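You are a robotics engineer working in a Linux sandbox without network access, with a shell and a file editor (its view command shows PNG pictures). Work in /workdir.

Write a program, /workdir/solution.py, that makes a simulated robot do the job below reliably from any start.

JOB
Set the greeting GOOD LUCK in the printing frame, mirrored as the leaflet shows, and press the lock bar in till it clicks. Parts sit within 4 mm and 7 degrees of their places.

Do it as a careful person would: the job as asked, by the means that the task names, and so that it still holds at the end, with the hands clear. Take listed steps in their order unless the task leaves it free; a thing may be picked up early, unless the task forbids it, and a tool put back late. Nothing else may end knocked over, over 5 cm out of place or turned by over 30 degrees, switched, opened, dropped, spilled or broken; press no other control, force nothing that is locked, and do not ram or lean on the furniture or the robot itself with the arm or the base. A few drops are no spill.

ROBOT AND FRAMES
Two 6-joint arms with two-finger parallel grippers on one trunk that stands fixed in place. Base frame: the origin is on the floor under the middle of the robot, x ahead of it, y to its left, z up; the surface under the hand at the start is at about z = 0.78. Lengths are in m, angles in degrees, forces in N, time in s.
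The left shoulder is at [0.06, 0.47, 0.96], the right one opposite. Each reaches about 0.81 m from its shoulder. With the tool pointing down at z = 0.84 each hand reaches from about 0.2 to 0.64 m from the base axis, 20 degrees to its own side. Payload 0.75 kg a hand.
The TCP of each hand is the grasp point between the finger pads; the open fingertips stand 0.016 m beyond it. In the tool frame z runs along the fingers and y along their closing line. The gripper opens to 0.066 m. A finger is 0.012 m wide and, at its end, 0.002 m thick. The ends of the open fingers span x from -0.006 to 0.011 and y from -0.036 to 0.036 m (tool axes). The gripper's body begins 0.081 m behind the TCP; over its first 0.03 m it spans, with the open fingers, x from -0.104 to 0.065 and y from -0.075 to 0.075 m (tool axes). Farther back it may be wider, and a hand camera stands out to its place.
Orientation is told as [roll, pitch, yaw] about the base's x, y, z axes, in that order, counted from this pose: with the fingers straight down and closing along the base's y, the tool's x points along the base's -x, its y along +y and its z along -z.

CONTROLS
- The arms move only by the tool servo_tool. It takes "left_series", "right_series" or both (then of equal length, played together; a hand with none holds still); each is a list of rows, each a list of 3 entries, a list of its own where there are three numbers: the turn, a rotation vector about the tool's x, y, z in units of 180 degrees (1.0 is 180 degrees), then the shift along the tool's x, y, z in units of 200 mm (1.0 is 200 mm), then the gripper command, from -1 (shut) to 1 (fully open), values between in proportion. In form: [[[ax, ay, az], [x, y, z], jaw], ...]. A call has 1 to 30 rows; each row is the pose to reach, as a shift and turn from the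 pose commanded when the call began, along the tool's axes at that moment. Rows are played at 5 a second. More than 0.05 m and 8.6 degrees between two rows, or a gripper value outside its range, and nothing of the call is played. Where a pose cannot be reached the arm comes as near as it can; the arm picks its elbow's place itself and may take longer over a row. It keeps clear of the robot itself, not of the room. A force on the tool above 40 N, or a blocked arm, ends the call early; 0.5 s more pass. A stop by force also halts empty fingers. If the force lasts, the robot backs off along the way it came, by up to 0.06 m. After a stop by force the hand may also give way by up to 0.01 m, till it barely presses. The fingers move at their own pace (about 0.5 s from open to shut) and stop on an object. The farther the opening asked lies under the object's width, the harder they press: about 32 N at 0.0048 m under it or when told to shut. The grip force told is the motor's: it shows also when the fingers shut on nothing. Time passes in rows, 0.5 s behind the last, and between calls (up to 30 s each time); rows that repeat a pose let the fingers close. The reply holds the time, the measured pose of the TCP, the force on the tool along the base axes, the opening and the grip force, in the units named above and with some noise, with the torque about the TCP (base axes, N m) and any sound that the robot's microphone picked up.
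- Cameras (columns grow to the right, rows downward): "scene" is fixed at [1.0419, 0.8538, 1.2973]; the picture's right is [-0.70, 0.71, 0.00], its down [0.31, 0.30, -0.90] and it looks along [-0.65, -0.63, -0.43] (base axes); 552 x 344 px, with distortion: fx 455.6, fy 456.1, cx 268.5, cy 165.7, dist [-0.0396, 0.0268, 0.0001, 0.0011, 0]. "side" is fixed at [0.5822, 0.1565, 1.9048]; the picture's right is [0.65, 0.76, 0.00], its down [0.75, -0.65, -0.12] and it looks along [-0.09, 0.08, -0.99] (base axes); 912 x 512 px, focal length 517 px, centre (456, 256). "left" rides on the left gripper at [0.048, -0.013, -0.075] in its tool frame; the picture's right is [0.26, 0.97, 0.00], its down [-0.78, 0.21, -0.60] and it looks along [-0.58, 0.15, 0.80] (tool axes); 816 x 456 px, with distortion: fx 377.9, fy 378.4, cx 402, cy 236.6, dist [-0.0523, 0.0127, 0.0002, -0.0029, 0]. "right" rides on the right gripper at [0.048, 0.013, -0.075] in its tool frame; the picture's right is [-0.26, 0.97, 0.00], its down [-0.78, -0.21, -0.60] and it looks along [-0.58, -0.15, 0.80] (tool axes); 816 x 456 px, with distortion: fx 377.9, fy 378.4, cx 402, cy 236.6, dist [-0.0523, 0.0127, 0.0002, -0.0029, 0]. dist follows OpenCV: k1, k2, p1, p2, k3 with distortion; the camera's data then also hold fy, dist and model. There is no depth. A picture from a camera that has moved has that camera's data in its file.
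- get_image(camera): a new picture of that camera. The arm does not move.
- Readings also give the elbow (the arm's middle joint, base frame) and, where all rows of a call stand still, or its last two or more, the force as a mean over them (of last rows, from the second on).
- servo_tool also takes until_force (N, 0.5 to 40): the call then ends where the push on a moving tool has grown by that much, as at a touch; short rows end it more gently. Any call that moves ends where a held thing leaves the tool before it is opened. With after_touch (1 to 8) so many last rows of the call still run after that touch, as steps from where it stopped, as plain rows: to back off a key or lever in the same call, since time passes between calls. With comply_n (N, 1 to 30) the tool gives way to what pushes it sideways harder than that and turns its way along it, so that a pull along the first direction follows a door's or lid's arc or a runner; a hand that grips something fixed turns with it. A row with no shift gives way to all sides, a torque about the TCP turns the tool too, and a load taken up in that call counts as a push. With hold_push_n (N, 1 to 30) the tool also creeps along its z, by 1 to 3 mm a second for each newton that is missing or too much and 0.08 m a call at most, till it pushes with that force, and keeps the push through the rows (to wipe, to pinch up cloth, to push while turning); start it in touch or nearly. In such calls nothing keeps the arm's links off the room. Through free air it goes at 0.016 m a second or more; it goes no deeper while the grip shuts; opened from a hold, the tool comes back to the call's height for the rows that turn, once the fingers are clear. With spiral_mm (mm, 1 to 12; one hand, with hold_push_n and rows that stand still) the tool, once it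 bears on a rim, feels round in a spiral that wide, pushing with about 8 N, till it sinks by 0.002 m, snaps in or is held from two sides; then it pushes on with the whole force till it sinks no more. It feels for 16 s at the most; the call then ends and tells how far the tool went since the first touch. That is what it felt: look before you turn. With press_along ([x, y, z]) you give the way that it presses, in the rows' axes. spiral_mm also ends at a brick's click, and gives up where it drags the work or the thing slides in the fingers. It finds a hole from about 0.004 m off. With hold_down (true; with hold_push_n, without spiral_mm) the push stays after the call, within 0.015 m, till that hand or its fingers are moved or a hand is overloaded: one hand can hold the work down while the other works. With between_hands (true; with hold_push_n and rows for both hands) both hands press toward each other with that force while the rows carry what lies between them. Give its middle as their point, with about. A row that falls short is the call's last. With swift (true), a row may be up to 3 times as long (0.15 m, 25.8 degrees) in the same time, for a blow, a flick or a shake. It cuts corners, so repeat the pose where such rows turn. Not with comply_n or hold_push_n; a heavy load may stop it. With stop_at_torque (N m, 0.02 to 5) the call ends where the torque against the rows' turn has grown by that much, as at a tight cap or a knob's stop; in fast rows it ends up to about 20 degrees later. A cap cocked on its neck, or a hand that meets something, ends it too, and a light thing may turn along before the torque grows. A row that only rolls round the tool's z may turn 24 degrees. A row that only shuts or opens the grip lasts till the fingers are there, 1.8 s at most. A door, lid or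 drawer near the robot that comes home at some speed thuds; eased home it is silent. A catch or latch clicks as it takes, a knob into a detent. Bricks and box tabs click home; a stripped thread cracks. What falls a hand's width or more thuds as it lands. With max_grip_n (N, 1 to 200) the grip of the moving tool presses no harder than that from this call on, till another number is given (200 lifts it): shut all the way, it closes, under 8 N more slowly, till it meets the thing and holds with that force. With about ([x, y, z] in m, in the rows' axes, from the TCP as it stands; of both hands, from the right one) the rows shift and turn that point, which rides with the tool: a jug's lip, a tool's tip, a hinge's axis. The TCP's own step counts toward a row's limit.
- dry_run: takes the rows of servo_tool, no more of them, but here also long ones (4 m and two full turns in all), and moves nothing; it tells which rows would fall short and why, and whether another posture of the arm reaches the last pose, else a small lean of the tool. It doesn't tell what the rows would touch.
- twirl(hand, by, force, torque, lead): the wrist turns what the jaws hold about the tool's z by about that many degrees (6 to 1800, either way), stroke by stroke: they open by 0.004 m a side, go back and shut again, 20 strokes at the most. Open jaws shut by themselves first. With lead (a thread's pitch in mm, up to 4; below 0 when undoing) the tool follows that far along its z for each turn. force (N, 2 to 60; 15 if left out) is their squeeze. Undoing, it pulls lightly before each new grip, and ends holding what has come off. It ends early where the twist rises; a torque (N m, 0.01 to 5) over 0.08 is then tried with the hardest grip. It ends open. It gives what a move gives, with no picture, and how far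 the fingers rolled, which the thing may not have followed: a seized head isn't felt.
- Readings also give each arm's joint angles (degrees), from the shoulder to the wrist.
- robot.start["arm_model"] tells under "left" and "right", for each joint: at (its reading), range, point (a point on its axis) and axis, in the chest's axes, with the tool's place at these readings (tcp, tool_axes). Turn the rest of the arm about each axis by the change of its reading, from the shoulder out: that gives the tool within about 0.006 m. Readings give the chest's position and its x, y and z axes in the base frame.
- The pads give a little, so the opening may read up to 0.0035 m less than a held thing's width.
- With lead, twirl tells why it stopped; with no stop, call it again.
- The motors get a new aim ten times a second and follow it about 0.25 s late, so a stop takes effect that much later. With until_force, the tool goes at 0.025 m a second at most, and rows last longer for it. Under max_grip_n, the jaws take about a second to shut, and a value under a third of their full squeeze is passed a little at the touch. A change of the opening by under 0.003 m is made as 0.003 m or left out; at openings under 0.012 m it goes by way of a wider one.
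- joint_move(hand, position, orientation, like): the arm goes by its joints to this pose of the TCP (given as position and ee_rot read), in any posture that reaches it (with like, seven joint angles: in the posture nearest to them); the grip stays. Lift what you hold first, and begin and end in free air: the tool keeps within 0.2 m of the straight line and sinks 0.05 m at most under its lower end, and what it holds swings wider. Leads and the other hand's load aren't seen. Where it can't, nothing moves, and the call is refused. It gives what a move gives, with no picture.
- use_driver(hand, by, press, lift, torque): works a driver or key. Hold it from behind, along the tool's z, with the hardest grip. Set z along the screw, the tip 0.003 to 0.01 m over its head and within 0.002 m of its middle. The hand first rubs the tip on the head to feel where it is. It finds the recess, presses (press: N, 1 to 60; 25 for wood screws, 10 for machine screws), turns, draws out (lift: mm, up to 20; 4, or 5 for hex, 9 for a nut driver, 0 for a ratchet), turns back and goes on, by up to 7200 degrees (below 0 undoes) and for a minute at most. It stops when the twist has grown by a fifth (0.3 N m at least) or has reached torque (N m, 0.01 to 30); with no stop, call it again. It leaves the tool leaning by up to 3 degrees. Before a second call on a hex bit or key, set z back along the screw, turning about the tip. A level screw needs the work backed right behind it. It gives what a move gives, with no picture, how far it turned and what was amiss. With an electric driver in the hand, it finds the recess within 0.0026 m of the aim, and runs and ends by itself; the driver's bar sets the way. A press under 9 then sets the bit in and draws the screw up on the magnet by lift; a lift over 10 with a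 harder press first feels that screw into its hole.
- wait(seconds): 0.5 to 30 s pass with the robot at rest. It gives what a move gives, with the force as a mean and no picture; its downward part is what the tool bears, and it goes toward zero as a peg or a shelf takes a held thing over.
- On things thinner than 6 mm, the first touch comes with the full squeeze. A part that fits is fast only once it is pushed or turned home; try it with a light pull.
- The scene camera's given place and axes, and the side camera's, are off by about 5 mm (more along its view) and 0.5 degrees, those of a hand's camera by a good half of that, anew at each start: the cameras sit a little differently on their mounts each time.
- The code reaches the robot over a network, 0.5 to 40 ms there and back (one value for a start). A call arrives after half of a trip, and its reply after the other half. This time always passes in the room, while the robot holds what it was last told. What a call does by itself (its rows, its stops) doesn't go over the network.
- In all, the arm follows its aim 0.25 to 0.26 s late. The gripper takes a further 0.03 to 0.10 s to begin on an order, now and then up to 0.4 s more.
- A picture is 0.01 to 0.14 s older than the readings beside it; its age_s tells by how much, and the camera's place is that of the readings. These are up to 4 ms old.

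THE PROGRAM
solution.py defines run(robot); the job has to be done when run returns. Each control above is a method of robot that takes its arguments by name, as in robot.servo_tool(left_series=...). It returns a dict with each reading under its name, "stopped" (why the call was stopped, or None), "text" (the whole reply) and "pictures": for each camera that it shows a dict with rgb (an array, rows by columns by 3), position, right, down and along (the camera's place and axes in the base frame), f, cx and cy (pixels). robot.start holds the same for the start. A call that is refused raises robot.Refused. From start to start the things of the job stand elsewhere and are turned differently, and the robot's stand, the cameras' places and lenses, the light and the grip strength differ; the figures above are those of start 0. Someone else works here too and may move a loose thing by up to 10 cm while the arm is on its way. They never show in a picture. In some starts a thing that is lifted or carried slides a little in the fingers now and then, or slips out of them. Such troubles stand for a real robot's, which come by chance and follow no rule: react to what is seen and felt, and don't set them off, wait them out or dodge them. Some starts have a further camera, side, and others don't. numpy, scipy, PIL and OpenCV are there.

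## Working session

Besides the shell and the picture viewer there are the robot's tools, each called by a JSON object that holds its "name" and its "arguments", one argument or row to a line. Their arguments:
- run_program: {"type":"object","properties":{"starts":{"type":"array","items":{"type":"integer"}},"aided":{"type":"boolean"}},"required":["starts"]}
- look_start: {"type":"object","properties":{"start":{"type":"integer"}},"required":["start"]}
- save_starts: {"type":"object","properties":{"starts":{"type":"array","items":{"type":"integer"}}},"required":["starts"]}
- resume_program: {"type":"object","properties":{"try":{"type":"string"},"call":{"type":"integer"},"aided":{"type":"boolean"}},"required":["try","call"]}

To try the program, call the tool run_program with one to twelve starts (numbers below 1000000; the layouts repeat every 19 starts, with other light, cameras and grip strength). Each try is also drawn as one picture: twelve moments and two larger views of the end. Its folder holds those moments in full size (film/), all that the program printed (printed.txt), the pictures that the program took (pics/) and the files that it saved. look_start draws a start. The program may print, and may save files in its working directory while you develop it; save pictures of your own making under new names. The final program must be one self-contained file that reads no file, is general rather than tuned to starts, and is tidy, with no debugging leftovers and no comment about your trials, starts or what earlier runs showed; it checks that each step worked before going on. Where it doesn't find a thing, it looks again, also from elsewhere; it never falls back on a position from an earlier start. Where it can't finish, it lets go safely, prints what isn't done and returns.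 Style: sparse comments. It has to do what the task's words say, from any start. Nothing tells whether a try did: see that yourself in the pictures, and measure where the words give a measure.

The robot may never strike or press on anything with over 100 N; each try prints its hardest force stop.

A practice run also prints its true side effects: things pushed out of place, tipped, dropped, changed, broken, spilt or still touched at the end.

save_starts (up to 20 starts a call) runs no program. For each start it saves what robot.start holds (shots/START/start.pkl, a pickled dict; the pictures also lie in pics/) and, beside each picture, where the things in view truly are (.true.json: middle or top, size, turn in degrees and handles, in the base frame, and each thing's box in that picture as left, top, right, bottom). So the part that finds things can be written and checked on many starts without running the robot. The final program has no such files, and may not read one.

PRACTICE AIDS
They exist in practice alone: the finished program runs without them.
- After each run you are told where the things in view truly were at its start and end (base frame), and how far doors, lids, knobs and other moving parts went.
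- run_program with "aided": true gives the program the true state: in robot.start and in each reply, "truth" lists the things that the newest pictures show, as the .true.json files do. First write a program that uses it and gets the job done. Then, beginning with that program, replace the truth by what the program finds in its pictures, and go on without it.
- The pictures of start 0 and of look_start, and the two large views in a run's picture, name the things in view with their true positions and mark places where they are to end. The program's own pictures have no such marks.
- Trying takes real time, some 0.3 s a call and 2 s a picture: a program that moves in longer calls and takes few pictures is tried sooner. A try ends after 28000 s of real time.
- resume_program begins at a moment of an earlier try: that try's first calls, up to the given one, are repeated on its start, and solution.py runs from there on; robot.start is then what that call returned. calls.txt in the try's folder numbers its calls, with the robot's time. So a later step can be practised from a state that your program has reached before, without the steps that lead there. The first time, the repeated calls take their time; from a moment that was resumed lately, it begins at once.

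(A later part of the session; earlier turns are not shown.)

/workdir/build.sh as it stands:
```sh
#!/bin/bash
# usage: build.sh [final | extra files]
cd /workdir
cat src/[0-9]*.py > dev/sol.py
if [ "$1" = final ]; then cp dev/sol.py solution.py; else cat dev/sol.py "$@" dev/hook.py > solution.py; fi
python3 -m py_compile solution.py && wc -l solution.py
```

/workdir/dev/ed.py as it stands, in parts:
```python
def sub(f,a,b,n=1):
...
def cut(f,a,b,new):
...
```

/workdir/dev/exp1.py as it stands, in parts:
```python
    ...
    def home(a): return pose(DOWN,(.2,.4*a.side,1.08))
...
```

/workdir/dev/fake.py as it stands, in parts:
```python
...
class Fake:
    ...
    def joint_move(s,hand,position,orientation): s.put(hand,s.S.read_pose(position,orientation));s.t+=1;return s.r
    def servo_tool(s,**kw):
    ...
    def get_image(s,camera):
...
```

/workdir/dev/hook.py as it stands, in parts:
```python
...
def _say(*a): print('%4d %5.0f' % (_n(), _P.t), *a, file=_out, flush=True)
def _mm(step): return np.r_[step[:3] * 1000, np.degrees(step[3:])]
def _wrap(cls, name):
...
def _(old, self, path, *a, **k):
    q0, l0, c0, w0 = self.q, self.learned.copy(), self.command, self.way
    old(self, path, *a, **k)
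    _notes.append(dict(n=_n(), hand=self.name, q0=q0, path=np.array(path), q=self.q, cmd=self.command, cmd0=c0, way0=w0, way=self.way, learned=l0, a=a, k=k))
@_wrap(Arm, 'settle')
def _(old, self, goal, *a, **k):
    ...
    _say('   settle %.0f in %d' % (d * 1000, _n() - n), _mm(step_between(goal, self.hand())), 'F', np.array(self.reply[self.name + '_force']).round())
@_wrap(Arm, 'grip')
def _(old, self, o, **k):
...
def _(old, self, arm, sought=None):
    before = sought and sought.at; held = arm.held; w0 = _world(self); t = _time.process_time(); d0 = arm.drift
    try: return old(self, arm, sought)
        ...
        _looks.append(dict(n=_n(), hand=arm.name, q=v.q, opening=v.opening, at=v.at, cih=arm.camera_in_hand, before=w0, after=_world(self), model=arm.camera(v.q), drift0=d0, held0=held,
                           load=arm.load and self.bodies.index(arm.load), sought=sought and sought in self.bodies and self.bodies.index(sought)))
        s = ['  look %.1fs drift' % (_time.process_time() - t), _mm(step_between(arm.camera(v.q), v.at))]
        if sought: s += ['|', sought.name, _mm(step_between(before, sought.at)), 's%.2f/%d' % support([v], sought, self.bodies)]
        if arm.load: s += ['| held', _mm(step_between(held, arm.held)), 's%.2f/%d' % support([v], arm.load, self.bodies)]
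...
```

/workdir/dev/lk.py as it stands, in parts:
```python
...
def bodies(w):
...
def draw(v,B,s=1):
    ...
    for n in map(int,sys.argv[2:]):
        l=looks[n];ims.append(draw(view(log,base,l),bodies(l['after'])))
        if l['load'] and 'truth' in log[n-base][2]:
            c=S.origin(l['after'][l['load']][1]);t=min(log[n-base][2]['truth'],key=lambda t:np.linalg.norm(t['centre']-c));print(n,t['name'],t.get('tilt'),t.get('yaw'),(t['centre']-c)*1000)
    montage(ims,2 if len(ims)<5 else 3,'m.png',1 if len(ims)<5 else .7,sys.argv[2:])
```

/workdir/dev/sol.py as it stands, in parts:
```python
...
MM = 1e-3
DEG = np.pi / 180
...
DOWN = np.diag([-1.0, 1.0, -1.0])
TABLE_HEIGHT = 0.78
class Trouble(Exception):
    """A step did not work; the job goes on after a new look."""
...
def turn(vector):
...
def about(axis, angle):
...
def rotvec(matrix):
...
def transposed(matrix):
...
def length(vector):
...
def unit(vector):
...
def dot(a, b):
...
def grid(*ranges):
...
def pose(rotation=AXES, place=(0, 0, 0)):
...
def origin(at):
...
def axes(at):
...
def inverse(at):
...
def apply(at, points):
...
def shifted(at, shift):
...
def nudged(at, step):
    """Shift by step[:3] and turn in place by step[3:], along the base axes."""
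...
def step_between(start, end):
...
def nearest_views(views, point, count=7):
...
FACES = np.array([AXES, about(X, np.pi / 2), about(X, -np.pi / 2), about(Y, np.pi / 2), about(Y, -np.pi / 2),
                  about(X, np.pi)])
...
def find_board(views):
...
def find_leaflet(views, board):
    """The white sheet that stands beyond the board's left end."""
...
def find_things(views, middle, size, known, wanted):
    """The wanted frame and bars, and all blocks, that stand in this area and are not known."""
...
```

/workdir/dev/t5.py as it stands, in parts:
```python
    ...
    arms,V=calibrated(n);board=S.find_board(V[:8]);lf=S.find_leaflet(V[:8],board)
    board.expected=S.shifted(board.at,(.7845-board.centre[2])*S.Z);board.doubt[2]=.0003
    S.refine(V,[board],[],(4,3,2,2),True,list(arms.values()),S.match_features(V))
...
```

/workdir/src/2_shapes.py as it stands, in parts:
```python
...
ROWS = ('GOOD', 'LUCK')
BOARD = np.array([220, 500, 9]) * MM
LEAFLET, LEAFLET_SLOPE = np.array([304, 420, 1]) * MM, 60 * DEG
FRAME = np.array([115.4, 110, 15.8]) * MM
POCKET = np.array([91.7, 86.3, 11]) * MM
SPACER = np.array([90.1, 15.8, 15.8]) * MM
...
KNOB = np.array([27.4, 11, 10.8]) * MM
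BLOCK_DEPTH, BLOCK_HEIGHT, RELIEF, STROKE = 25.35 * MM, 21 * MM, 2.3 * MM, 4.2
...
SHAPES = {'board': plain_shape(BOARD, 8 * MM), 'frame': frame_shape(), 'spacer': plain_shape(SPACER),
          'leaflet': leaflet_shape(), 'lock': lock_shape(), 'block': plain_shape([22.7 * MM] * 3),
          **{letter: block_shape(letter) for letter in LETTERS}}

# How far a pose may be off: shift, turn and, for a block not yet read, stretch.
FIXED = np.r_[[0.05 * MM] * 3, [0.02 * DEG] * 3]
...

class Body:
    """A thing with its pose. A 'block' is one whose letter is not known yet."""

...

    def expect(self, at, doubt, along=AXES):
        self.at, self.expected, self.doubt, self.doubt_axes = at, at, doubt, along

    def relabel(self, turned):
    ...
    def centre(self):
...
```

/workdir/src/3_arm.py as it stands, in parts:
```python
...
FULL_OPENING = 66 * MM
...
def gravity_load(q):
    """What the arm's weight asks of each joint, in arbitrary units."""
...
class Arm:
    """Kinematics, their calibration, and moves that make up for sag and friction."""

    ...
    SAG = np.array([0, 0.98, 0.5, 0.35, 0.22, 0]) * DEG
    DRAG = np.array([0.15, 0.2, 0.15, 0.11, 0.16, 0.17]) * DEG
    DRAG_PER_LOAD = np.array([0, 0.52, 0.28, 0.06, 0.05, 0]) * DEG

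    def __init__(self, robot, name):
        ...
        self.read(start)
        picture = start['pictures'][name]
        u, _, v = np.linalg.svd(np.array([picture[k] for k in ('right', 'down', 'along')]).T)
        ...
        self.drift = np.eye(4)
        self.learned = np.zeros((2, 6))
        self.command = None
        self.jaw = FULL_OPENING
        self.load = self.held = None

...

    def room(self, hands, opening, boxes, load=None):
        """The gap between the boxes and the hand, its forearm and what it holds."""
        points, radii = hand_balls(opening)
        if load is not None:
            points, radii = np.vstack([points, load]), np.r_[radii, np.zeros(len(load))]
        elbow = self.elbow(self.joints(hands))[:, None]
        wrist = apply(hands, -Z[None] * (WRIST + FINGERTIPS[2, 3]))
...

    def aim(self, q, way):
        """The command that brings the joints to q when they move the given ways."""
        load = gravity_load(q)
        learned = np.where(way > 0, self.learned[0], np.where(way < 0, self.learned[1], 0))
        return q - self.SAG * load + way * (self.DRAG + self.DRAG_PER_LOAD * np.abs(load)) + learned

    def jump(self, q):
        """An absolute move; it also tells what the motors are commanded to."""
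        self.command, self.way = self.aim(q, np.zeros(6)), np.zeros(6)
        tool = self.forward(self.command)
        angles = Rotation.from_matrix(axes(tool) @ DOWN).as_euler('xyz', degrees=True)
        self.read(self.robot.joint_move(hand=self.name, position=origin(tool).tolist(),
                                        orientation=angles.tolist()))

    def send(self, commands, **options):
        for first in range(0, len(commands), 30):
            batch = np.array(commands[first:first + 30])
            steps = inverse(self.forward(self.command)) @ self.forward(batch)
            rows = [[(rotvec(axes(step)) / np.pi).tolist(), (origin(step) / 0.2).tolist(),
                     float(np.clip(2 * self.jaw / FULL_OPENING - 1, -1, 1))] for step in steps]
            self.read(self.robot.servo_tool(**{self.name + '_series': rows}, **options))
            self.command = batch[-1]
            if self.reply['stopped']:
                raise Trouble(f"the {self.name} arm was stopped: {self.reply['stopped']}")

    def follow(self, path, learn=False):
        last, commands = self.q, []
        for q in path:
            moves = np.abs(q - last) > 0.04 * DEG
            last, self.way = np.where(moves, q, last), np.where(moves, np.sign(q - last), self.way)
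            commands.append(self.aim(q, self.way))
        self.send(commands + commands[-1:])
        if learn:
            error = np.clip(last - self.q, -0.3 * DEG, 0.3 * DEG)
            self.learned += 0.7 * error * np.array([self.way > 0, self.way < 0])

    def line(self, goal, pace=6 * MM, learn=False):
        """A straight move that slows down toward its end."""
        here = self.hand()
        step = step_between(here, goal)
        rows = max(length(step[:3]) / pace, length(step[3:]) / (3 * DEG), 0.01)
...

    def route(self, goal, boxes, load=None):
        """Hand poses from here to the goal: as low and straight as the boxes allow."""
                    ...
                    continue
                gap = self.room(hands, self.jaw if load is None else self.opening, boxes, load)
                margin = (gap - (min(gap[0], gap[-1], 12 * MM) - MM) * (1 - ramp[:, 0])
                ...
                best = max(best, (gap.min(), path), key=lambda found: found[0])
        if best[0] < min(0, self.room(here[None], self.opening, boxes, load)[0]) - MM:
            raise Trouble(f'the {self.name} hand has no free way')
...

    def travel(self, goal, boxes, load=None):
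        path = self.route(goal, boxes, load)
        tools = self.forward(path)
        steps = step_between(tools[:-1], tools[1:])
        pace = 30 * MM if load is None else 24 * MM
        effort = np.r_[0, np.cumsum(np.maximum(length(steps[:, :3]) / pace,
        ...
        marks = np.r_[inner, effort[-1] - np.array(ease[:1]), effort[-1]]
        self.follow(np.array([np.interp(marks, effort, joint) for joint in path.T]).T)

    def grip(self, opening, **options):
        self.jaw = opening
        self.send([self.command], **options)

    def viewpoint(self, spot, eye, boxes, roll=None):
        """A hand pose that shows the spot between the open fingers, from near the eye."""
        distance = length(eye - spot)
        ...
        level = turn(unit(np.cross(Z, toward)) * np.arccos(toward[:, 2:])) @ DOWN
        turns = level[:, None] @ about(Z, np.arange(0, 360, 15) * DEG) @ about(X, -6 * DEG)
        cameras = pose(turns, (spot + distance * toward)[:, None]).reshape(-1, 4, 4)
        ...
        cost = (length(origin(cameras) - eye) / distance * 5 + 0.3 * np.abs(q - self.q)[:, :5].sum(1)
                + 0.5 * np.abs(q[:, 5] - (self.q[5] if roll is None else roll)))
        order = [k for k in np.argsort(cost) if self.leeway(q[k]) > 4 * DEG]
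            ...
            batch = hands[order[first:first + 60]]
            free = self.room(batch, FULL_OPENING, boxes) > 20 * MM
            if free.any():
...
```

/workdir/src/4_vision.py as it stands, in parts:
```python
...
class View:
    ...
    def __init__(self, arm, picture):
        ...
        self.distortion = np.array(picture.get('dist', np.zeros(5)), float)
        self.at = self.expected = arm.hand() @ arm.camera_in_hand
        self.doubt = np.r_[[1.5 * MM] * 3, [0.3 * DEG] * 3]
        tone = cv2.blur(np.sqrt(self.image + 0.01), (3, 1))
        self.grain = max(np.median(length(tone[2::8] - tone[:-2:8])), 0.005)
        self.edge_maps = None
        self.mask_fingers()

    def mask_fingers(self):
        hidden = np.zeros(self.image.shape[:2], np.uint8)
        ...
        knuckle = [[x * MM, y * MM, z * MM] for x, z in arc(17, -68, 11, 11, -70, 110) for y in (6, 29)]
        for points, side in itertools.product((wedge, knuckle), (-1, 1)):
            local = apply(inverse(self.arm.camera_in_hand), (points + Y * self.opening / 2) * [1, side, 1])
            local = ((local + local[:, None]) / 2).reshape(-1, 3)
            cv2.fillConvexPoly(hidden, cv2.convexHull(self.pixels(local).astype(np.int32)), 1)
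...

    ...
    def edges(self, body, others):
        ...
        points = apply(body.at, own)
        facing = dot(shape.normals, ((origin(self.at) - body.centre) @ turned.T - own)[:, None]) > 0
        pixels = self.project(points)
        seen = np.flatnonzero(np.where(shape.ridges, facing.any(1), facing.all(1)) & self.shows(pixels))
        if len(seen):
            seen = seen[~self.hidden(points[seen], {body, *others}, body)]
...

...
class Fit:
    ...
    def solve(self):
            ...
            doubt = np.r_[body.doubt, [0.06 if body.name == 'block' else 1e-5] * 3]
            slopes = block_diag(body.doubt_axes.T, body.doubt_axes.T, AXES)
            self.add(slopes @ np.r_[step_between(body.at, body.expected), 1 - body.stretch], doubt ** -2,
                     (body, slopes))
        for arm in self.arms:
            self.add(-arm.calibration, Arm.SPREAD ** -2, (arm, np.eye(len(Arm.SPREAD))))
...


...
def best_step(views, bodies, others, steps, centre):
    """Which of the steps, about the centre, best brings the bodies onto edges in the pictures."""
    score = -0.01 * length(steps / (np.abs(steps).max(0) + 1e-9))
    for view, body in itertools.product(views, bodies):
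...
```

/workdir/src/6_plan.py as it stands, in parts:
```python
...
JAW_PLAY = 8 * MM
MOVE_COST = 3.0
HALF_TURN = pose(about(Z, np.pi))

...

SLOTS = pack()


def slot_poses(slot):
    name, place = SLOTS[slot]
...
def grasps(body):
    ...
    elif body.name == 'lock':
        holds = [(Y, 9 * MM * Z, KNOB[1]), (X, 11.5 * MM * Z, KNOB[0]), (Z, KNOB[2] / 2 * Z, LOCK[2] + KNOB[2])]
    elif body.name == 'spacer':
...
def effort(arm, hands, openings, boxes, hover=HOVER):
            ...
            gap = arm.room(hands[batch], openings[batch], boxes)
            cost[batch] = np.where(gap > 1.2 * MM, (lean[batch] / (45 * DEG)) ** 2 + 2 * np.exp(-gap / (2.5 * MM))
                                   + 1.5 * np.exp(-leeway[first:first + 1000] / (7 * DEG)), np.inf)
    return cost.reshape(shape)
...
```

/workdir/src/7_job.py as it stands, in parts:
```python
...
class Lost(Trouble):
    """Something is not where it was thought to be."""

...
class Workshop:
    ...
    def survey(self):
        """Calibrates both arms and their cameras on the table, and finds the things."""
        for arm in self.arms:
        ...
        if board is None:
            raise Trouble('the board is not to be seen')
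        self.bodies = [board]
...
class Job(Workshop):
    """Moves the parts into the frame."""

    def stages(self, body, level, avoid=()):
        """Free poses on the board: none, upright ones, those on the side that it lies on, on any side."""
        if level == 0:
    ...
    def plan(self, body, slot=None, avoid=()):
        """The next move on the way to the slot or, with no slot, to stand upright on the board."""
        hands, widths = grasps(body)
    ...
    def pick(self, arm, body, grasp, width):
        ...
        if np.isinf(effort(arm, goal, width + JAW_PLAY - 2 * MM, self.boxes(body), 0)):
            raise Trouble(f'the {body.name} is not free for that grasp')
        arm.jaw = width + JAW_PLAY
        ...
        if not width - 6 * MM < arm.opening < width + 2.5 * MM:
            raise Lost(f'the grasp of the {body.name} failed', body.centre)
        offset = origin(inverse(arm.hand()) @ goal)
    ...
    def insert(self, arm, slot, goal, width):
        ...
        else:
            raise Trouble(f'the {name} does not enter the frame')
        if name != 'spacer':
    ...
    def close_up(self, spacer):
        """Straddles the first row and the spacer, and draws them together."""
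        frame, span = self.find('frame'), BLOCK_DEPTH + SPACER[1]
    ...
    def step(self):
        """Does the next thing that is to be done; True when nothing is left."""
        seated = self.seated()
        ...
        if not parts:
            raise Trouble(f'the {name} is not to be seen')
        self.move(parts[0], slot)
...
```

```bash
cd /workdir/dev && python3 - <<'EOF'
from ed import *
# arm: no learning, resync
sub('3_arm.py',"""    DRAG = np.array([0.15, 0.2, 0.15, 0.11, 0.16, 0.17]) * DEG
    DRAG_PER_LOAD = np.array([0, 0.52, 0.28, 0.06, 0.05, 0]) * DEG""","""    DRAG = np.array([0.15, 0.24, 0.33, 0.1, 0.17, 0.17]) * DEG
    DRAG_PER_LOAD = np.array([0, 0.48, 0.08, 0.08, 0, 0]) * DEG""")
sub('3_arm.py',"        self.learned = np.zeros((2, 6))\n        self.command = None\n","        self.command, self.way = None, np.zeros(6)\n")
cut('3_arm.py',"    def aim(self, q, way):","    def route(",'''    def aim(self, q, way):
        """The command that brings the joints to q when they move the given ways."""
        load = gravity_load(q)
        return q - self.SAG * load + way * (self.DRAG + self.DRAG_PER_LOAD * np.abs(load))

    def jump(self, q):
        """An absolute move; it also tells what the motors are commanded to."""
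        command = self.aim(q, np.zeros(6))
        tool = self.forward(command)
        angles = Rotation.from_matrix(axes(tool) @ DOWN).as_euler('xyz', degrees=True)
        self.read(self.robot.joint_move(hand=self.name, position=origin(tool).tolist(),
                                        orientation=angles.tolist()))
        self.command, self.way = command, np.zeros(6)

    def send(self, commands, **options):
        for first in range(0, len(commands), 30):
            batch = np.array(commands[first:first + 30])
            steps = inverse(self.forward(self.command)) @ self.forward(batch)
            rows = [[(rotvec(axes(step)) / np.pi).tolist(), (origin(step) / 0.2).tolist(),
                     float(np.clip(2 * self.jaw / FULL_OPENING - 1, -1, 1))] for step in steps]
            self.read(self.robot.servo_tool(**{self.name + '_series': rows}, **options))
            self.command = batch[-1]
            if self.reply['stopped']:
                self.command = self.aim(self.q, np.zeros(6))
                raise Trouble(f"the {self.name} arm was stopped: {self.reply['stopped']}")

    def follow(self, path):
        last, commands = self.q, []
        for q in path:
            moves = np.abs(q - last) > 0.04 * DEG
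            last, self.way = np.where(moves, q, last), np.where(moves, np.sign(q - last), self.way)
            commands.append(self.aim(q, self.way))
        self.send(commands + commands[-1:])

    def line(self, *goals, pace=6 * MM):
        """Straight moves that slow down toward their ends."""
        hands = [self.hand()]
        for goal in goals:
            step = step_between(hands[-1], goal)
            rows = max(length(step[:3]) / pace, length(step[3:]) / (3 * DEG), 0.01)
            left = np.r_[np.arange(0.7, rows, 1)[::-1], [0.2] * int(rows > 0.3), 0] / rows
            hands += list(nudged(hands[-1], (1 - left[:, None]) * step))
        self.follow(self.joints(np.array(hands[1:])))

    def settle(self, goal, within=1.3 * MM, tries=3):
        for _ in range(tries):
            self.line(goal)
            if length(step_between(self.hand(), goal) * [1, 1, 0.5, 0.02, 0.02, 0.02]) < within:
                break

    def rise(self, height):
        self.line(shifted(self.hand(), height * Z), pace=10 * MM)

''')
sub('3_arm.py',"""        self.follow(np.array([np.interp(marks, effort, joint) for joint in path.T]).T)
""","""        self.follow(np.array([np.interp(marks, effort, joint) for joint in path.T]).T)
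        if length(origin(self.hand()) - origin(goal)) > 8 * MM:
            raise Trouble(f'the {self.name} arm fell short')
""")
sub('3_arm.py','''    def viewpoint(self, spot, eye, boxes, roll=None):
        """A hand pose that shows the spot between the open fingers, from near the eye."""''','''    def viewpoint(self, spot, eye, boxes, roll):
        """A hand pose that shows the spot beside the fingers, from near the eye."""''')
sub('3_arm.py',"about(X, -6 * DEG)","about(X, (-14 if self.load else -6) * DEG)")
sub('3_arm.py',"np.abs(q[:, 5] - (self.q[5] if roll is None else roll)))","np.abs(q[:, 5] - roll))")
sub('3_arm.py',"free = self.room(batch, FULL_OPENING, boxes) > 20 * MM","free = self.room(batch, FULL_OPENING, boxes, self.cargo()) > 20 * MM")
sub('3_arm.py',"    def room(self, hands, opening, boxes, load=None):",'''    def cargo(self):
        """Points of what the hand holds, in the hand's frame."""
        return apply(self.held, self.load.hull) if self.load else np.zeros((0, 3))

    def room(self, hands, opening, boxes, cargo=np.zeros((0, 3))):''')
sub('3_arm.py',"""        if load is not None:
            points, radii = np.vstack([points, load]), np.r_[radii, np.zeros(len(load))]
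""","""        if len(cargo):
            points, radii = np.vstack([points, cargo]), np.r_[radii, np.zeros(len(cargo))]
""")
sub('3_arm.py',"def route(self, goal, boxes, load=None):","def route(self, goal, boxes):")
sub('3_arm.py',"self.room(hands, self.jaw if load is None else self.opening, boxes, load)","self.room(hands, max(self.jaw, self.opening), boxes, self.cargo())")
sub('3_arm.py',"self.room(here[None], self.opening, boxes, load)","self.room(here[None], self.opening, boxes, self.cargo())")
sub('3_arm.py',"def travel(self, goal, boxes, load=None):\n        path = self.route(goal, boxes, load)","def travel(self, goal, boxes):\n        path = self.route(goal, boxes)")
sub('3_arm.py',"pace = 30 * MM if load is None else 24 * MM","pace = 24 * MM if self.load else 30 * MM")
sub('3_arm.py',"""    def grip(self, opening, **options):
        self.jaw = opening
        self.send([self.command], **options)""","""    def grip(self, opening):
        self.jaw = opening
        self.send([self.command])""")
sub('3_arm.py',"def send(self, commands, **options):","def send(self, commands):")
sub('3_arm.py',"rows}, **options))","rows}))")

# bodies: carriers
cut('2_shapes.py',"# How far a pose may be off","class Body:",'''# How far a pose may be off: shift and turn.
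FIXED = np.repeat([0.05 * MM, 0.02 * DEG], 3)
SEEN = np.repeat([0.7 * MM, 1.5 * DEG], 3)
LOOSE = np.repeat([4 * MM, 10 * DEG], 3)
STANDING = np.r_[0.7 * MM, 0.7 * MM, 0.2 * MM, 0.2 * DEG, 0.2 * DEG, 1.5 * DEG]
SLIDING = np.r_[3 * MM, 3 * MM, 0.2 * MM, 0.1 * DEG, 0.1 * DEG, 4 * DEG]
HELD = np.r_[MM, 0.4 * MM, MM, 0.7 * DEG, 1.5 * DEG, 0.7 * DEG]
SLIPPED = np.r_[4 * MM, 0.4 * MM, 4 * MM, 1.5 * DEG, 10 * DEG, DEG]


''')
sub('2_shapes.py',"""    def expect(self, at, doubt, along=AXES):
        self.at, self.expected, self.doubt, self.doubt_axes = at, at, doubt, along
""","""    def expect(self, at, doubt, along=AXES, carrier=None):
        self.at, self.anchor, self.doubt, self.doubt_axes, self.carrier = at, at, doubt, along, carrier

    @property
    def expected(self):
        \"\"\"Where it should be, given how far its carrier has moved.\"\"\"
        return self.carrier.at @ inverse(self.carrier.anchor) @ self.anchor if self.carrier else self.anchor
""")
sub('4_vision.py',"""                     (body, slopes))
""","""                     (body, slopes), (body.carrier, -slopes[:, :6] @ lever))
""")
sub('4_vision.py',"""            slopes = block_diag(body.doubt_axes.T, body.doubt_axes.T, AXES)
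""","""            slopes, lever = block_diag(body.doubt_axes.T, body.doubt_axes.T, AXES), np.eye(6)
            if body.carrier:
                lever[:3] = levers(AXES, body.centre, body.carrier.centre)
""")
sub('4_vision.py',"""        self.at = self.expected = arm.hand() @ arm.camera_in_hand
        self.doubt = np.r_[[1.5 * MM] * 3, [0.3 * DEG] * 3]
""","""        self.at, self.expected = arm.hand() @ arm.camera_in_hand, arm.camera(arm.q)
        self.doubt = np.repeat([MM, 0.2 * DEG], 3)
""")
sub('4_vision.py',"    def mask_fingers(self):","    def mask_hand(self, cargo=()):")
sub('4_vision.py',"mask_fingers()","mask_hand()",0)
sub('4_vision.py',"""        for points, side in itertools.product((wedge, knuckle), (-1, 1)):
            local = apply(inverse(self.arm.camera_in_hand), (points + Y * self.opening / 2) * [1, side, 1])
""","""        parts = [(points + Y * self.opening / 2) * [1, side, 1] for points in (wedge, knuckle) for side in (-1, 1)]
        for points in parts + [cargo] * bool(len(cargo)):
            local = apply(inverse(self.arm.camera_in_hand), points)
""")
sub('4_vision.py',"""        facing = dot(shape.normals, ((origin(self.at) - body.centre) @ turned.T - own)[:, None]) > 0
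        pixels = self.project(points)
        seen = np.flatnonzero(np.where(shape.ridges, facing.any(1), facing.all(1)) & self.shows(pixels))
""","""        slant = dot(shape.normals, unit((origin(self.at) - body.centre) @ turned.T - own)[:, None])
        facing, pixels = slant > 0, self.project(points)
        seen = np.flatnonzero(np.where(shape.ridges, facing.any(1), (slant > [0.4, 0]).all(1)) & self.shows(pixels))
""")
sub('4_vision.py',"score = -0.01 * length(steps / (np.abs(steps).max(0) + 1e-9))","score = -3 * length(steps / (np.abs(steps).max(0) + 1e-9)) ** 2")
sub('4_vision.py','''    """Which of the steps, about the centre, best brings the bodies onto edges in the pictures."""''','''    """Which of the steps, about the centre, best brings the bodies onto edges; short ones are preferred."""''')

# plan
sub('6_plan.py',"""            cost[batch] = np.where(gap > 1.2 * MM, (lean[batch] / (45 * DEG)) ** 2 + 2 * np.exp(-gap / (2.5 * MM))
                                   + 1.5 * np.exp(-leeway[first:first + 1000] / (7 * DEG)), np.inf)""","""            camera_low = np.minimum(hands[batch, 2, 0], 0)
            cost[batch] = np.where(gap > 1.2 * MM, (lean[batch] / (45 * DEG)) ** 2 + 2 * camera_low ** 2
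                                   + 2 * np.exp(-gap / (2.5 * MM))
                                   + 1.5 * np.exp(-leeway[first:first + 1000] / (7 * DEG)), np.inf)""")
sub('6_plan.py',"holds = [(Y, 9 * MM * Z, KNOB[1]), (X, 11.5 * MM * Z, KNOB[0])","holds = [(Y, 9 * MM * Z, KNOB[1]), (X, 9.5 * MM * Z, KNOB[0])")
sub('6_plan.py',"SLOTS = pack()\n","SLOTS = pack()\nSPACER_SLOT = len(ROWS[0])\nPARTS = {name for name, _ in SLOTS}\n")
EOF
cd /workdir && git init -q 2>/dev/null; cp src/7_job.py dev/7_job_old.txt
cat > src/7_shop.py <<'EOF'


# ---------------------------------------------------------------- keeping track

TABLE = (pose(place=(0.6, 0, TABLE_HEIGHT - 0.05)), np.array([0.42, 1, 0.05]))
SHIFTS = grid(*[np.arange(-3, 4) * MM] * 2, np.arange(-3, 4, 1.5) * MM, [0], [0], [0])
SLIDES = grid(*[np.arange(-7, 8) * MM] * 2, [0], [0], [0], np.arange(-6, 7) * DEG)
MOVES = grid(*[np.arange(-6, 7) * MM] * 2, [-MM, 0, MM], [0], [0], np.arange(-12, 13, 3) * DEG)
SLIPS = grid(np.arange(-6, 7) * MM, [0], np.arange(-3, 8) * MM, [0], np.arange(-18, 19, 3) * DEG, [0])


class Lost(Trouble):
    """Something is not where it was thought to be."""

    def __init__(self, message, place):
        super().__init__(message)
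        self.place = place


class Workshop:
    """The arms, the things at rest, and the looks that keep their poses up to date."""

    def __init__(self, robot):
        self.robot = robot
        self.arms = [Arm(robot, name) for name in ('left', 'right')]
        self.bodies = []
        self.leaflet = (pose(place=(0.5, 0.45, 0.9)), np.array([0.22, 0.29, 0.15]))
        self.active = None

    def find(self, name):
        return next((body for body in self.bodies if body.name == name), None)

    def boxes(self, *without):
        return [TABLE, self.leaflet, *(box for body in self.bodies if body not in without for box in body.boxes())]

    def contents(self):
        frame = self.find('frame')
        return [body for body in self.bodies if frame and body is not frame and body.name != 'board'
                and (np.abs(origin(inverse(frame.at) @ body.at)) < [*FRAME[:2] / 2 - 3 * MM, 0.06]).all()]

    def expect_at_rest(self, body):
        """Sets a body flat on the board or in the frame if it nearly stands so."""
        frame, board = self.find('frame'), self.find('board')
        carrier = frame if body in self.contents() else None
        ground = frame.at if carrier else board.at @ pose(place=BOARD[2] / 2 * Z)
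        local = inverse(ground) @ body.at
        up = np.round(local[2, :3]) @ axes(local).T
        level = pose(turn(np.cross(up, Z)) @ axes(local), origin(local))
        gap = apply(level, body.hull)[:, 2].min()
        if body is board:
            body.expect(body.anchor, FIXED)
        elif abs(up[2] - 1) < 0.001 and abs(gap) < 1.5 * MM:
            body.expect(ground @ shifted(level, -gap * Z), SLIDING if body is frame else STANDING * (1 + bool(carrier)),
                        carrier=carrier)
        else:
            body.expect(body.at, np.maximum(SEEN, SLIDING * (body is frame)), carrier=carrier)

    def park(self, arm):
        arm.drift = np.eye(4)
        arm.travel(pose(DOWN, (0.2, 0.4 * arm.side, 1.08)), self.boxes())

    def travel(self, arm, goal):
        if self.active not in (None, arm):
            self.park(self.active)
        self.active, arm.drift = arm, np.eye(4)
        arm.travel(goal, self.boxes())

    def photo(self, arm):
        return View(arm, self.robot.get_image(camera=arm.name)['pictures'][arm.name])

    def tour(self, stops):
        views = []
        for arm, spot, eye, roll in stops:
            hand = arm.viewpoint(spot, eye, self.boxes(), roll * DEG * arm.side)
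            if hand is not None:
                arm.jaw = 0 if arm.load else FULL_OPENING
                self.travel(arm, hand)
                views.append(self.photo(arm))
                views[-1].mask_hand(arm.cargo())
        return views

    def sweep(self):
        """Views of the whole board and of the table around it."""
        views, middle = [], self.find('board').centre
        for arm in sorted(self.arms, key=lambda arm: arm is not self.active):
            spots = [middle + [x, y * arm.side, 0.01] for x, y in (
                (0.15, 0), (0.15, 0.12), (0.15, 0.24), (0.05, 0.26), (0.05, 0.13), (0.04, 0.01),
                (-0.08, 0.01), (-0.08, 0.13), (-0.08, 0.26))]
            views += self.tour((arm, spot, spot + [-0.03, 0, 0.24], roll) for spot, roll in
                               zip(spots, (150, 110, 150, 100, 140, 80, 20, -40, -100)))
        return views

    def survey(self):
        """Calibrates both arms and their cameras on the table, and finds the things."""
        for arm in self.arms:
            if arm.command is None:
                arm.jump(arm.q - np.array([0, 14, 0, 0, 0, 0]) * DEG)
        self.park(self.arms[1])
        views = []
        for arm in self.arms:
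            side = np.array([1, arm.side, 1])
            views += self.tour((arm, side * (*spot, TABLE_HEIGHT), side * eye, roll) for spot, eye, roll in (
                ((0.38, 0.15), (0.3, 0.22, 1.18), -120), ((0.4, 0), (0.36, 0.05, 1.16), -40),
                ((0.38, -0.1), (0.22, 0.02, 1.16), 40), ((0.42, 0.12), (0.4, 0.1, 1.18), 140)))
            find_fingers(arm, [view for view in views if view.arm is arm])
        calibrate(views, match_features(views))
        board = find_board(views)
        if board is None:
            raise Trouble('the board is not to be seen')
        self.bodies = [board]
        self.note_leaflet(views)
        views += self.sweep()
        pairs = match_features(views)
        calibrate(views, pairs)
        board.anchor = shifted(board.at, (TABLE_HEIGHT + BOARD[2] / 2 - board.centre[2]) * Z)
        board.doubt[2] = 0.3 * MM
        refine(views, [board], [], (8, 5, 3, 2, 2), True, self.arms, pairs)
        board.expect(board.at, FIXED)
        self.note_leaflet(views)
        self.take_stock(views, board.centre + 0.02 * X, (0.4, 0.68))

    def note_leaflet(self, views):
        board = self.find('board')
        sheet = find_leaflet(views, board)
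        if sheet:
            self.leaflet = (sheet.boxes()[0][0], LEAFLET / 2 + 8 * MM)
        else:
            self.leaflet = (pose(about(Y, -LEAFLET_SLOPE), board.centre + [-0.005, 0.5, 0.13]),
                            np.array([0.18, 0.235, 0.05]))

    def take_stock(self, views, middle, size):
        """Checks the things known in an area, forgets those that are gone and finds the others."""
        for body in self.bodies[1:]:
            if (np.abs(body.centre - middle)[:2] < np.array(size) / 2).all():
                near = nearest_views(views, body.centre)
                body.expect(body.at, LOOSE)
                refine(near, [body], self.bodies, (6, 4, 3, 2))
                share, count = support(near, body, self.bodies)
                if body.name == 'block' or (share < 0.6 and count > 30):
                    self.bodies.remove(body)
        present = [body.name for body in self.bodies + [arm.load for arm in self.arms if arm.load]]
        self.bodies += find_things(views, middle, size, self.bodies,
                                   [name for name in ('frame', 'spacer', 'lock') if name not in present])

    def scan(self, middle, radius):
        """Looks at an area from several sides and takes stock of it."""
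        arm = min(self.arms, key=lambda arm: length(arm.shoulder - middle) - bool(arm.load))
        ways = about(Z, arm.side * (np.arange(5) * 72 - 150) * DEG)[:, :, 0]
        middle = np.r_[middle[:2], TABLE_HEIGHT + 0.02]
        eyes = middle + ways * max(radius / 2, 0.07) + (0.17 + radius / 2) * Z
        views = self.tour((arm, middle + way * radius / 3, eye, roll)
                          for way, eye, roll in zip(ways, eyes, (-120, -60, 0, 60, 120)))
        self.take_stock(views, middle, (2 * radius, 2 * radius))

    def look(self, arm, sought=None):
        """Corrects the poses of the hand, of the things near it and of what it holds.

        Tells whether the held thing, if any, is seen in the fingers.
        """
        view, frame, solids = self.photo(arm), self.find('frame'), list(self.bodies)
        if arm.load:
            arm.load.at = arm.hand() @ arm.held
            solids.append(arm.load)
        near = [body for body in self.bodies if length(body.centre - origin(arm.hand())) < 0.13 + length(body.half)]
        group = [frame, *self.contents()] if frame in near else []
        near = list(dict.fromkeys(group + near))
        for body in near:
            self.expect_at_rest(body)
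        view.at = shifted(view.at, -best_step([view], near, solids, SHIFTS, 0 * Z)[:3])
        if group:
            frame.at = nudged(frame.at, best_step([view], group, solids, SLIDES, frame.centre))
            for body in group[1:]:
                body.at = body.expected
        if sought not in (None, frame):
            sought.doubt = LOOSE
            sought.at = nudged(sought.at, best_step([view], [sought], solids, MOVES, sought.centre))
        refine([view], near, solids, (5, 3, 2, 2), cameras=True)
        arm.drift = view.at @ inverse(arm.camera(view.q))
        for body, (share, count) in [(body, support([view], body, solids)) for body in near]:
            if body is sought and (share < 0.5 or count < 15):
                raise Lost(f'the {body.name} is not where it was', body.centre)
            if share < 0.5 or body.name == 'board':
                body.at = body.expected
        if sought:
            self.expect_at_rest(sought)
        return not arm.load or self.check_hold(arm, view)

    def check_hold(self, arm, view):
        hand, load, fits = arm.hand(), arm.load, []
        for doubt, handicap in ((HELD, 0), (SLIPPED, 0.1)):
            load.expect(hand @ arm.held, doubt, axes(hand))
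            if handicap:
                slips = (SLIPS.reshape(-1, 2, 3) @ axes(hand).T).reshape(-1, 6)
                load.at = nudged(load.at, best_step([view], [load], self.bodies, slips, load.centre))
            refine([view], [load], self.bodies, (5, 3, 2, 2))
            fits.append((support([view], load, self.bodies)[0] - handicap, load.at))
        share, load.at = max(fits, key=lambda fit: fit[0])
        if share > 0.5:
            arm.held = inverse(hand) @ load.at
        return share > 0.5
EOF
cat > src/8_job.py <<'EOF'


# ---------------------------------------------------------------- the job

class Job(Workshop):
    """Moves the parts into the frame."""

    def __init__(self, robot):
        super().__init__(robot)
        self.failed_grasps = []
        self.frame_goal = None
        self.clicked = False

    def stages(self, body, level):
        """Free poses on the board: none, upright ones, those on the side that it lies on, on any side."""
        if level == 0:
            return np.zeros((0, 4, 4))
        board, frame = self.find('board'), self.find('frame')
        sides = sorted(transposed(FACES[1:3 if body.name in ('lock', 'spacer') else 5]),
                       key=lambda side: -side[2] @ body.at[2, :3])
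        things = self.boxes(body, board)[1:] + (frame.boxes(self.frame_goal) if frame else [])
        return free_poses(body, board, things, np.array([AXES, *sides][:(1, 2, 5)[level - 1]]))

    def costs(self, body, poses, hands, widths):
        hands = poses[:, None] @ hands
        costs = np.array([effort(arm, hands, widths + JAW_PLAY, self.boxes(body)) for arm in self.arms])
        for failed in self.failed_grasps:
            costs += 2 * ((length(origin(hands) - origin(failed)) < 15 * MM)
                          & (np.abs(hands[..., :3, 1] @ failed[:3, 1]) > 0.9) & (hands[..., :3, 2] @ failed[:3, 2] > 0.95))
        return costs

    def slot_costs(self, slot, frame_at, hands, widths):
        """Only near-upright grasps, with the camera high and the fingers off the neighbours, fit a slot."""
        lock, pitch = SLOTS[slot][0] == 'lock', np.arccos(np.clip(-hands[:, 2, 2], -1, 1))
        poses = slot_poses(slot)[:, None] @ hands
        fits = (np.abs(hands[:, 0 if lock else 1, 1]) > 0.99) & (pitch < 31 * DEG) & (hands[:, 2, 0] > -0.2)
        if lock:
            fits = fits & (poses[..., 1, 2] > -0.01)
        poses = shifted(frame_at @ poses, 5 * MM * Z)
        return np.array([effort(arm, poses, widths + JAW_PLAY, [TABLE, self.leaflet]) for arm in self.arms]
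                        ) + np.where(fits, (pitch / (30 * DEG)) ** 2, np.inf)

    def plan(self, body, slot=None):
        """The next move on the way to the slot or, with no slot, to stand upright on the board."""
        hands, widths = grasps(body)
        frame, best = self.find('frame'), (np.inf,)
        goals = self.stages(body, 1) if slot is None else frame.at @ slot_poses(slot)
        costs = self.costs(body, body.at[None], hands, widths)
        if np.isinf(costs).all() or not len(goals):
            return None
        costs = np.concatenate([costs, self.costs(body, goals, hands, widths) if slot is None
                                else self.slot_costs(slot, frame.at, hands, widths)], 1)
        for level in (0, 2, 3) if slot is None else range(4):
            stages = self.stages(body, level)
            found = first_move(np.concatenate([costs, self.costs(body, stages, hands, widths)], 1), len(goals))
            if found[0] < best[0]:
                best = (*found, np.concatenate([body.at[None], goals, stages]))
            if best[0] < (level + 2) * MOVE_COST + 1:
                break
        if len(best) == 1:
            return None
        _, arm, grasp, end, poses = best
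        return self.arms[arm], hands[grasp], widths[grasp], poses[end], slot is not None and end <= len(goals)

    def pick(self, arm, body, grasp, width):
        arm.jaw = FULL_OPENING
        self.travel(arm, shifted(body.at @ grasp, HOVER * Z))
        self.look(arm, body)
        goal = body.at @ grasp
        self.failed_grasps.append(goal)
        if arm.room(goal[None], width + JAW_PLAY - 2 * MM, self.boxes(body))[0] < 0:
            raise Lost(f'the {body.name} is not free for that grasp', body.centre)
        arm.jaw = width + JAW_PLAY
        arm.settle(shifted(goal, 18 * MM * Z), 1.6 * MM)
        arm.settle(goal, tries=2)
        arm.grip(0)
        offset = origin(inverse(arm.hand()) @ goal)
        if not width - 6 * MM < arm.opening < width + 2.5 * MM or length(offset) > 5 * MM:
            raise Lost(f'the grasp of the {body.name} failed', body.centre)
        self.failed_grasps.pop()
        self.bodies.remove(body)
        arm.load, arm.held = body, shifted(inverse(grasp), offset * [1, 0, 1])

    def let_go(self, arm, goal, play=JAW_PLAY):
        """Releases the load, which should come to rest at the goal, and lifts the open hand off it."""
        body, arm.load = arm.load, None
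        body.expect(goal, LOOSE)
        self.bodies.append(body)
        arm.grip(arm.opening + play + 1.5 * MM)
        arm.rise(HOVER)
        arm.grip(FULL_OPENING)

    def put(self, arm, goal):
        body, hand = arm.load, goal @ inverse(arm.held)
        self.travel(arm, shifted(hand, HOVER * Z))
        sure = self.look(arm)
        low = apply(goal, body.hull)[:, 2].min() - apply(hand, arm.cargo())[:, 2].min()
        hand = shifted(hand, (max(low, -MM) + (0.7 if sure else 4) * MM) * Z)
        arm.line(shifted(hand, 8 * MM * Z))
        arm.settle(hand, 2 * MM, 2)
        self.let_go(arm, shifted(goal, (origin(arm.hand() @ arm.held) - origin(goal)) * [1, 1, 0]))
        if body.name == 'block':
            self.scan(body.centre, 40 * MM)
        else:
            self.look(arm, body)

    def slot_error(self, body, slot):
        errors = step_between(slot_poses(slot), inverse(self.find('frame').at) @ body.at)
        return np.abs(errors[length(errors[:, 3:]).argmin()])

    def seated(self):
        """The parts that stand in the frame in the right order, near enough to be pushed home."""
        result = []
        for slot, (name, _) in enumerate(SLOTS):
            limit = np.r_[7 * MM, 18 * MM if name == 'spacer' else 9 * MM, 2.5 * MM, 6 * DEG, 6 * DEG, 15 * DEG]
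            fitting = [body for body in self.contents() if body.name == name and (self.slot_error(body, slot) < limit).all()]
            if not fitting:
                break
            result.append(fitting[0])
        return result

    def entry(self, slot):
        """Where in the frame a part can come down clear of its neighbours."""
        frame, (name, home) = self.find('frame'), SLOTS[slot]
        half, place = SHAPES[name].half, home[:2].copy()
        for body, (_, other) in zip(self.seated(), SLOTS):
            points = apply(inverse(frame.at) @ body.at, body.hull)
            k = int(abs(other[1] - home[1]) > 5 * MM)
            points = points[np.abs(points[:, 1 - k] - home[1 - k]) < half[1 - k] + 10 * MM]
            place[k] = np.min(points[:, k] - half[k], initial=place[k])
        return place - np.array([2.5, 10.5 if name == 'spacer' else 2.5]) * MM

    def insert(self, arm, slot, goal):
        """Lowers the load beside its neighbours and pushes it against them; a bar enters one end first."""
        body, frame, (name, home) = arm.load, self.find('frame'), SLOTS[slot]
        turned, bar = axes(inverse(frame.at) @ goal), name in ('spacer', 'lock')

        def hand(u, v, height, dip=0.0):
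            return frame.at @ pose(about(Y, dip) @ turned, (u, v, home[2] + height)) @ inverse(arm.held)

        high, rim = BLOCK_HEIGHT + RELIEF + 4 * MM, POCKET[2] + 3 * MM
        self.travel(arm, hand(*self.entry(slot), high + 9 * MM))
        for _ in range(3):
            if not self.look(arm, frame) or arm.leeway(arm.joints(hand(*home[:2], 0))) < 0:
                raise Trouble(f'the {name} has slipped in the fingers')
            (u, v), (end_u, end_v) = self.entry(slot), home[:2] + PUSH
            arm.settle(hand(u, v, high), MM)
            if name == 'spacer':
                end_v, depth = v, 1.5 * MM
            elif name == 'lock':
                arm.line(hand(u, v, rim))
                v, depth = end_v, 2 * MM
                arm.line(hand(u, v, rim), pace=3 * MM)
            else:
                solid = [box for other in (frame, *self.contents()) for box in other.boxes()]
                depths = np.arange(1, 7, 0.5) * MM
                gaps = arm.room(np.array([hand(*home[:2], depth) for depth in depths]), arm.opening + 5 * MM, solid)
                depth = depths[np.argmax(gaps > min(2.5 * MM, gaps.max() - 0.2 * MM))]
            if bar:
                arm.line(hand(u, v, rim + 3 * MM, DIP), hand(u, v, POCKET[2], DIP), pace=4 * MM)
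                arm.line(hand(end_u + 0.8 * MM, v, POCKET[2], DIP), hand(end_u + 0.8 * MM, v, 5.5 * MM),
                         hand(end_u, v, depth), pace=3 * MM)
            elif u - body.half[0] < 2 * MM - POCKET[0] / 2:
                arm.line(hand(u, v, rim))
                arm.line(hand(end_u, v, rim), hand(end_u, v, depth), pace=3 * MM)
            else:
                arm.line(hand(u, v, depth), pace=5 * MM)
            if not self.look(arm):
                raise Trouble(f'the {name} has slipped in the fingers')
            sole = apply(inverse(frame.at) @ body.at, body.hull * [1, 1, 0] - home[2] * Z)
            if sole[:, 2].max() < POCKET[2] - 1.5 * MM:
                break
            arm.rise(high)
        else:
            raise Trouble(f'the {name} does not enter the frame')
        if name == 'lock':
            self.press(arm)
        elif not bar:
            arm.line(hand(*home[:2] + PUSH, depth), pace=3 * MM)
        place = np.minimum(origin(inverse(frame.at) @ arm.hand() @ arm.held), home)
        self.let_go(arm, frame.at @ pose(turned, np.r_[place[:2], home[2]]), 3 * MM)
        self.look(arm, body)

    def press(self, arm):
        start = arm.command
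        for depth in np.arange(4, 40, 4) * MM:
            arm.send([arm.backward(shifted(arm.forward(start), -depth * Z))] * 2)
            _say('press', depth, _mm(step_between(arm.forward(start), arm.forward(arm.q))), arm.reply[arm.name + '_force'], arm.reply['text'][:0])
            if 'click' in arm.reply['text']:
                self.clicked = True
                break
        arm.send([start] * 2)

    def close_up(self, spacer):
        """Straddles the first row and the spacer, and draws them together."""
        frame, span = self.find('frame'), BLOCK_DEPTH + SPACER[1]
        angles = grid((6, 3, 0), np.arange(-30, 31, 7.5), (0, 180)) * DEG
        turns = about(X, angles[:, 0]) @ about(Y, angles[:, 1]) @ about(Z, angles[:, 2]) @ DOWN
        height = POCKET[2] + 2.2 * MM + 5 * MM * np.abs(np.sin(angles[:, 1])) - span / 2 * np.sin(angles[:, 0])
        hands = frame.at @ pose(turns, (POCKET[1] - span) / 2 * Y + height[:, None] * Z)
        boxes = self.boxes(frame, *self.contents())
        costs = np.array([effort(arm, hands, FULL_OPENING, boxes) + (arm is not self.active) - 10 * angles[:, 0]
                          + 0.2 * np.abs(arm.joints(hands)[:, 5] - arm.q[5]) for arm in self.arms])
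        which, best = np.unravel_index(costs.argmin(), costs.shape)
        if np.isinf(costs.min()):
            raise Trouble('the spacer is out of reach')
        arm, local = self.arms[which], inverse(frame.at) @ hands[best]
        arm.jaw = FULL_OPENING
        self.travel(arm, shifted(hands[best], HOVER * Z))
        self.look(arm, spacer)
        edge = apply(inverse(frame.at) @ spacer.at, spacer.hull)[:, 1].min()
        aside = min(edge - 3 * MM + FULL_OPENING / 2 - local[1, 3], 0) * Y
        arm.settle(frame.at @ shifted(local, 18 * MM * Z + aside))
        arm.settle(frame.at @ shifted(local, aside), MM, 2)
        arm.grip(span + 12 * MM)
        arm.settle(frame.at @ shifted(local, 0.5 * MM * Y), MM, 2)
        arm.grip(span - 0.5 * MM)
        arm.grip(span + 8 * MM)
        arm.rise(HOVER)
        arm.grip(FULL_OPENING)
        spacer.at = min(frame.at @ slot_poses(SPACER_SLOT), key=lambda at: -at[:3, 0] @ spacer.at[:3, 0])
        self.look(arm, spacer)

    def move(self, candidates, slot=None):
        """Moves one of the candidates on or, if none can be grasped, a part that is in the way."""
        seated = self.seated()
        neighbours = sorted((body for body in self.bodies if body.name in PARTS and body not in [*candidates, *seated]),
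                            key=lambda body: length(body.centre - candidates[0].centre))
        neighbours = [body for body in neighbours if length(body.centre - candidates[0].centre) < 0.09]
        for body in [*candidates, *neighbours]:
            planned = self.plan(body, slot if body in candidates else None)
            if planned:
                arm, grasp, width, goal, arrives = planned
                self.pick(arm, body, grasp, width)
                arm.rise(HOVER)
                return self.insert(arm, slot, goal) if arrives else self.put(arm, goal)
        raise Lost(f'there is no way to move the {candidates[0].name}', candidates[0].centre)

    def step(self):
        """Does the next thing that is to be done; True when nothing is left."""
        seated = self.seated()
        slot = len(seated)
        if slot == len(SLOTS):
            return True
        name = SLOTS[slot][0]
        strays = [body for body in self.contents() if body not in seated]
        parts = [body for body in strays or self.bodies if body.name == name and body not in seated]
        if strays and parts != strays:
            self.move(sorted(strays, key=lambda body: -body.centre[2]))
        elif slot == SPACER_SLOT + 1 and self.slot_error(seated[-1], SPACER_SLOT)[[1, 5]] @ [1, 0.045] > 3.5 * MM:
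            self.close_up(seated[-1])
        elif parts:
            self.move(sorted(parts, key=lambda body: -body.at[2, 2]), slot)
        else:
            raise Trouble(f'the {name} is not to be seen')
        return False


def run(robot):
    job = Job(robot)
    job.survey()
    while not job.step():
        pass
EOF
rm src/7_job.py; cd dev; python3 - <<'EOF'
from ed import *
sub('6_plan.py',"MOVE_COST = 3.0\n","PUSH = 1.2 * MM\nDIP = 5 * DEG\nMOVE_COST = 3.0\n")
sub('./hook.py',"q0, l0, c0, w0 = self.q, self.learned.copy(), self.command, self.way","q0, c0, w0 = self.q, self.command, self.way")
sub('./hook.py',"learned=l0, ","")
cut('./hook.py',"@_wrap(Arm, 'settle')","@_wrap(Arm, 'grip')","""@_wrap(Arm, 'line')
def _(old, self, *goals, **k):
    d = length(origin(goals[-1]) - origin(self.hand())); old(self, *goals, **k); e = _mm(step_between(goals[-1], self.hand())); f = np.array(self.reply[self.name + '_force'])
    fr = _JOB and _JOB.find('frame'); tag = ''
    if fr and length(fr.centre - origin(self.hand())) < .08: e = (e.reshape(2, 3) @ axes(fr.at)).ravel(); f = f @ axes(fr.at); tag = 'uv'
    _say('   line %.0f' % (d * 1000), tag, e, 'F', f.round())
_JOB = None
@_wrap(Workshop, '__init__')
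def _(old, self, robot):
    global _JOB
    _JOB = self; old(self, robot)
""")
sub('./hook.py',"load=arm.load and self.bodies.index(arm.load), ","load=arm.load and (arm.load.name, arm.load.at.copy(), arm.load.stretch), ")
sub('./hook.py',"'s%.2f/%d' % support([v], sought, self.bodies)]","'s%.2f/%d' % support([v], sought, self.bodies + [arm.load] * bool(arm.load))]")
sub('./hook.py',"    before = sought and sought.at;","    f0 = self.find('frame') and self.find('frame').at; before = sought and sought.at;")
sub('./hook.py',"        if sought: s +=","        if fr and sought is not fr and length(_mm(step_between(f0, fr.at))) > 1: s += ['| fr', (_mm(step_between(f0, fr.at)).reshape(2, 3) @ axes(fr.at)).ravel()[[0, 1, 5]]]\n        if sought: s +=")
sub('./lk.py',"""l=looks[n];ims.append(draw(view(log,base,l),bodies(l['after'])))""","""l=looks[n];ims.append(draw(view(log,base,l),bodies(l['after']+([l['load']] if l['load'] else []))))""")
sub('./lk.py',"c=S.origin(l['after'][l['load']][1])","c=S.origin(l['load'][1])")
sub('./surv.py',"mask_fingers","mask_hand",0)
sub('./t5.py',"board.expected=","board.anchor=")
EOF
cd .. && cat > dev/exp3.py <<'EOF'

RESUME = ('010_start11', 388)
def run(robot):
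    job = Job(robot); job.survey()
    for a in job.arms: a.read(robot._r.start)
    job.scan(job.find('frame').centre, 0.07)
    job.scan(job.find('lock').centre, 0.07)
    while not job.step(): pass
    job.park(job.active)
EOF
./build.sh dev/exp3.py; grep -n "RESUME\|p.start" dev/hook.py
```

```text
1894 solution.py
96:    if not _RESUME: return old(self)
97:    _restore(self, _RESUME)
98:_RESUME = None
99:if globals().get('RESUME'): _RESUME = _pk.load(open('/workdir/runs/%s/state_%d.pkl' % RESUME, 'rb'))
104:    if _RESUME:
105:        p.base = _RESUME['n']; p.start = dict(_pk.load(open('/workdir/shots/0/start.pkl', 'rb')))
```

```bash
cd /workdir && cat > dev/exp3.py <<'EOF'

RESUME = ('010_start11', 388)
def run(robot):
    job = Job(robot); job.survey()
    r = robot.wait(seconds=0.5)
    for a in job.arms: a.read(r)
    job.active.rise(0.04)
    for a in job.arms: a.jump(a.q)
    job.scan(job.find('frame').centre, 0.07)
    job.scan(job.find('lock').centre, 0.07)
    while not job.step(): pass
    job.park(job.active)
EOF
./build.sh dev/exp3.py
```

```text
1897 solution.py
```

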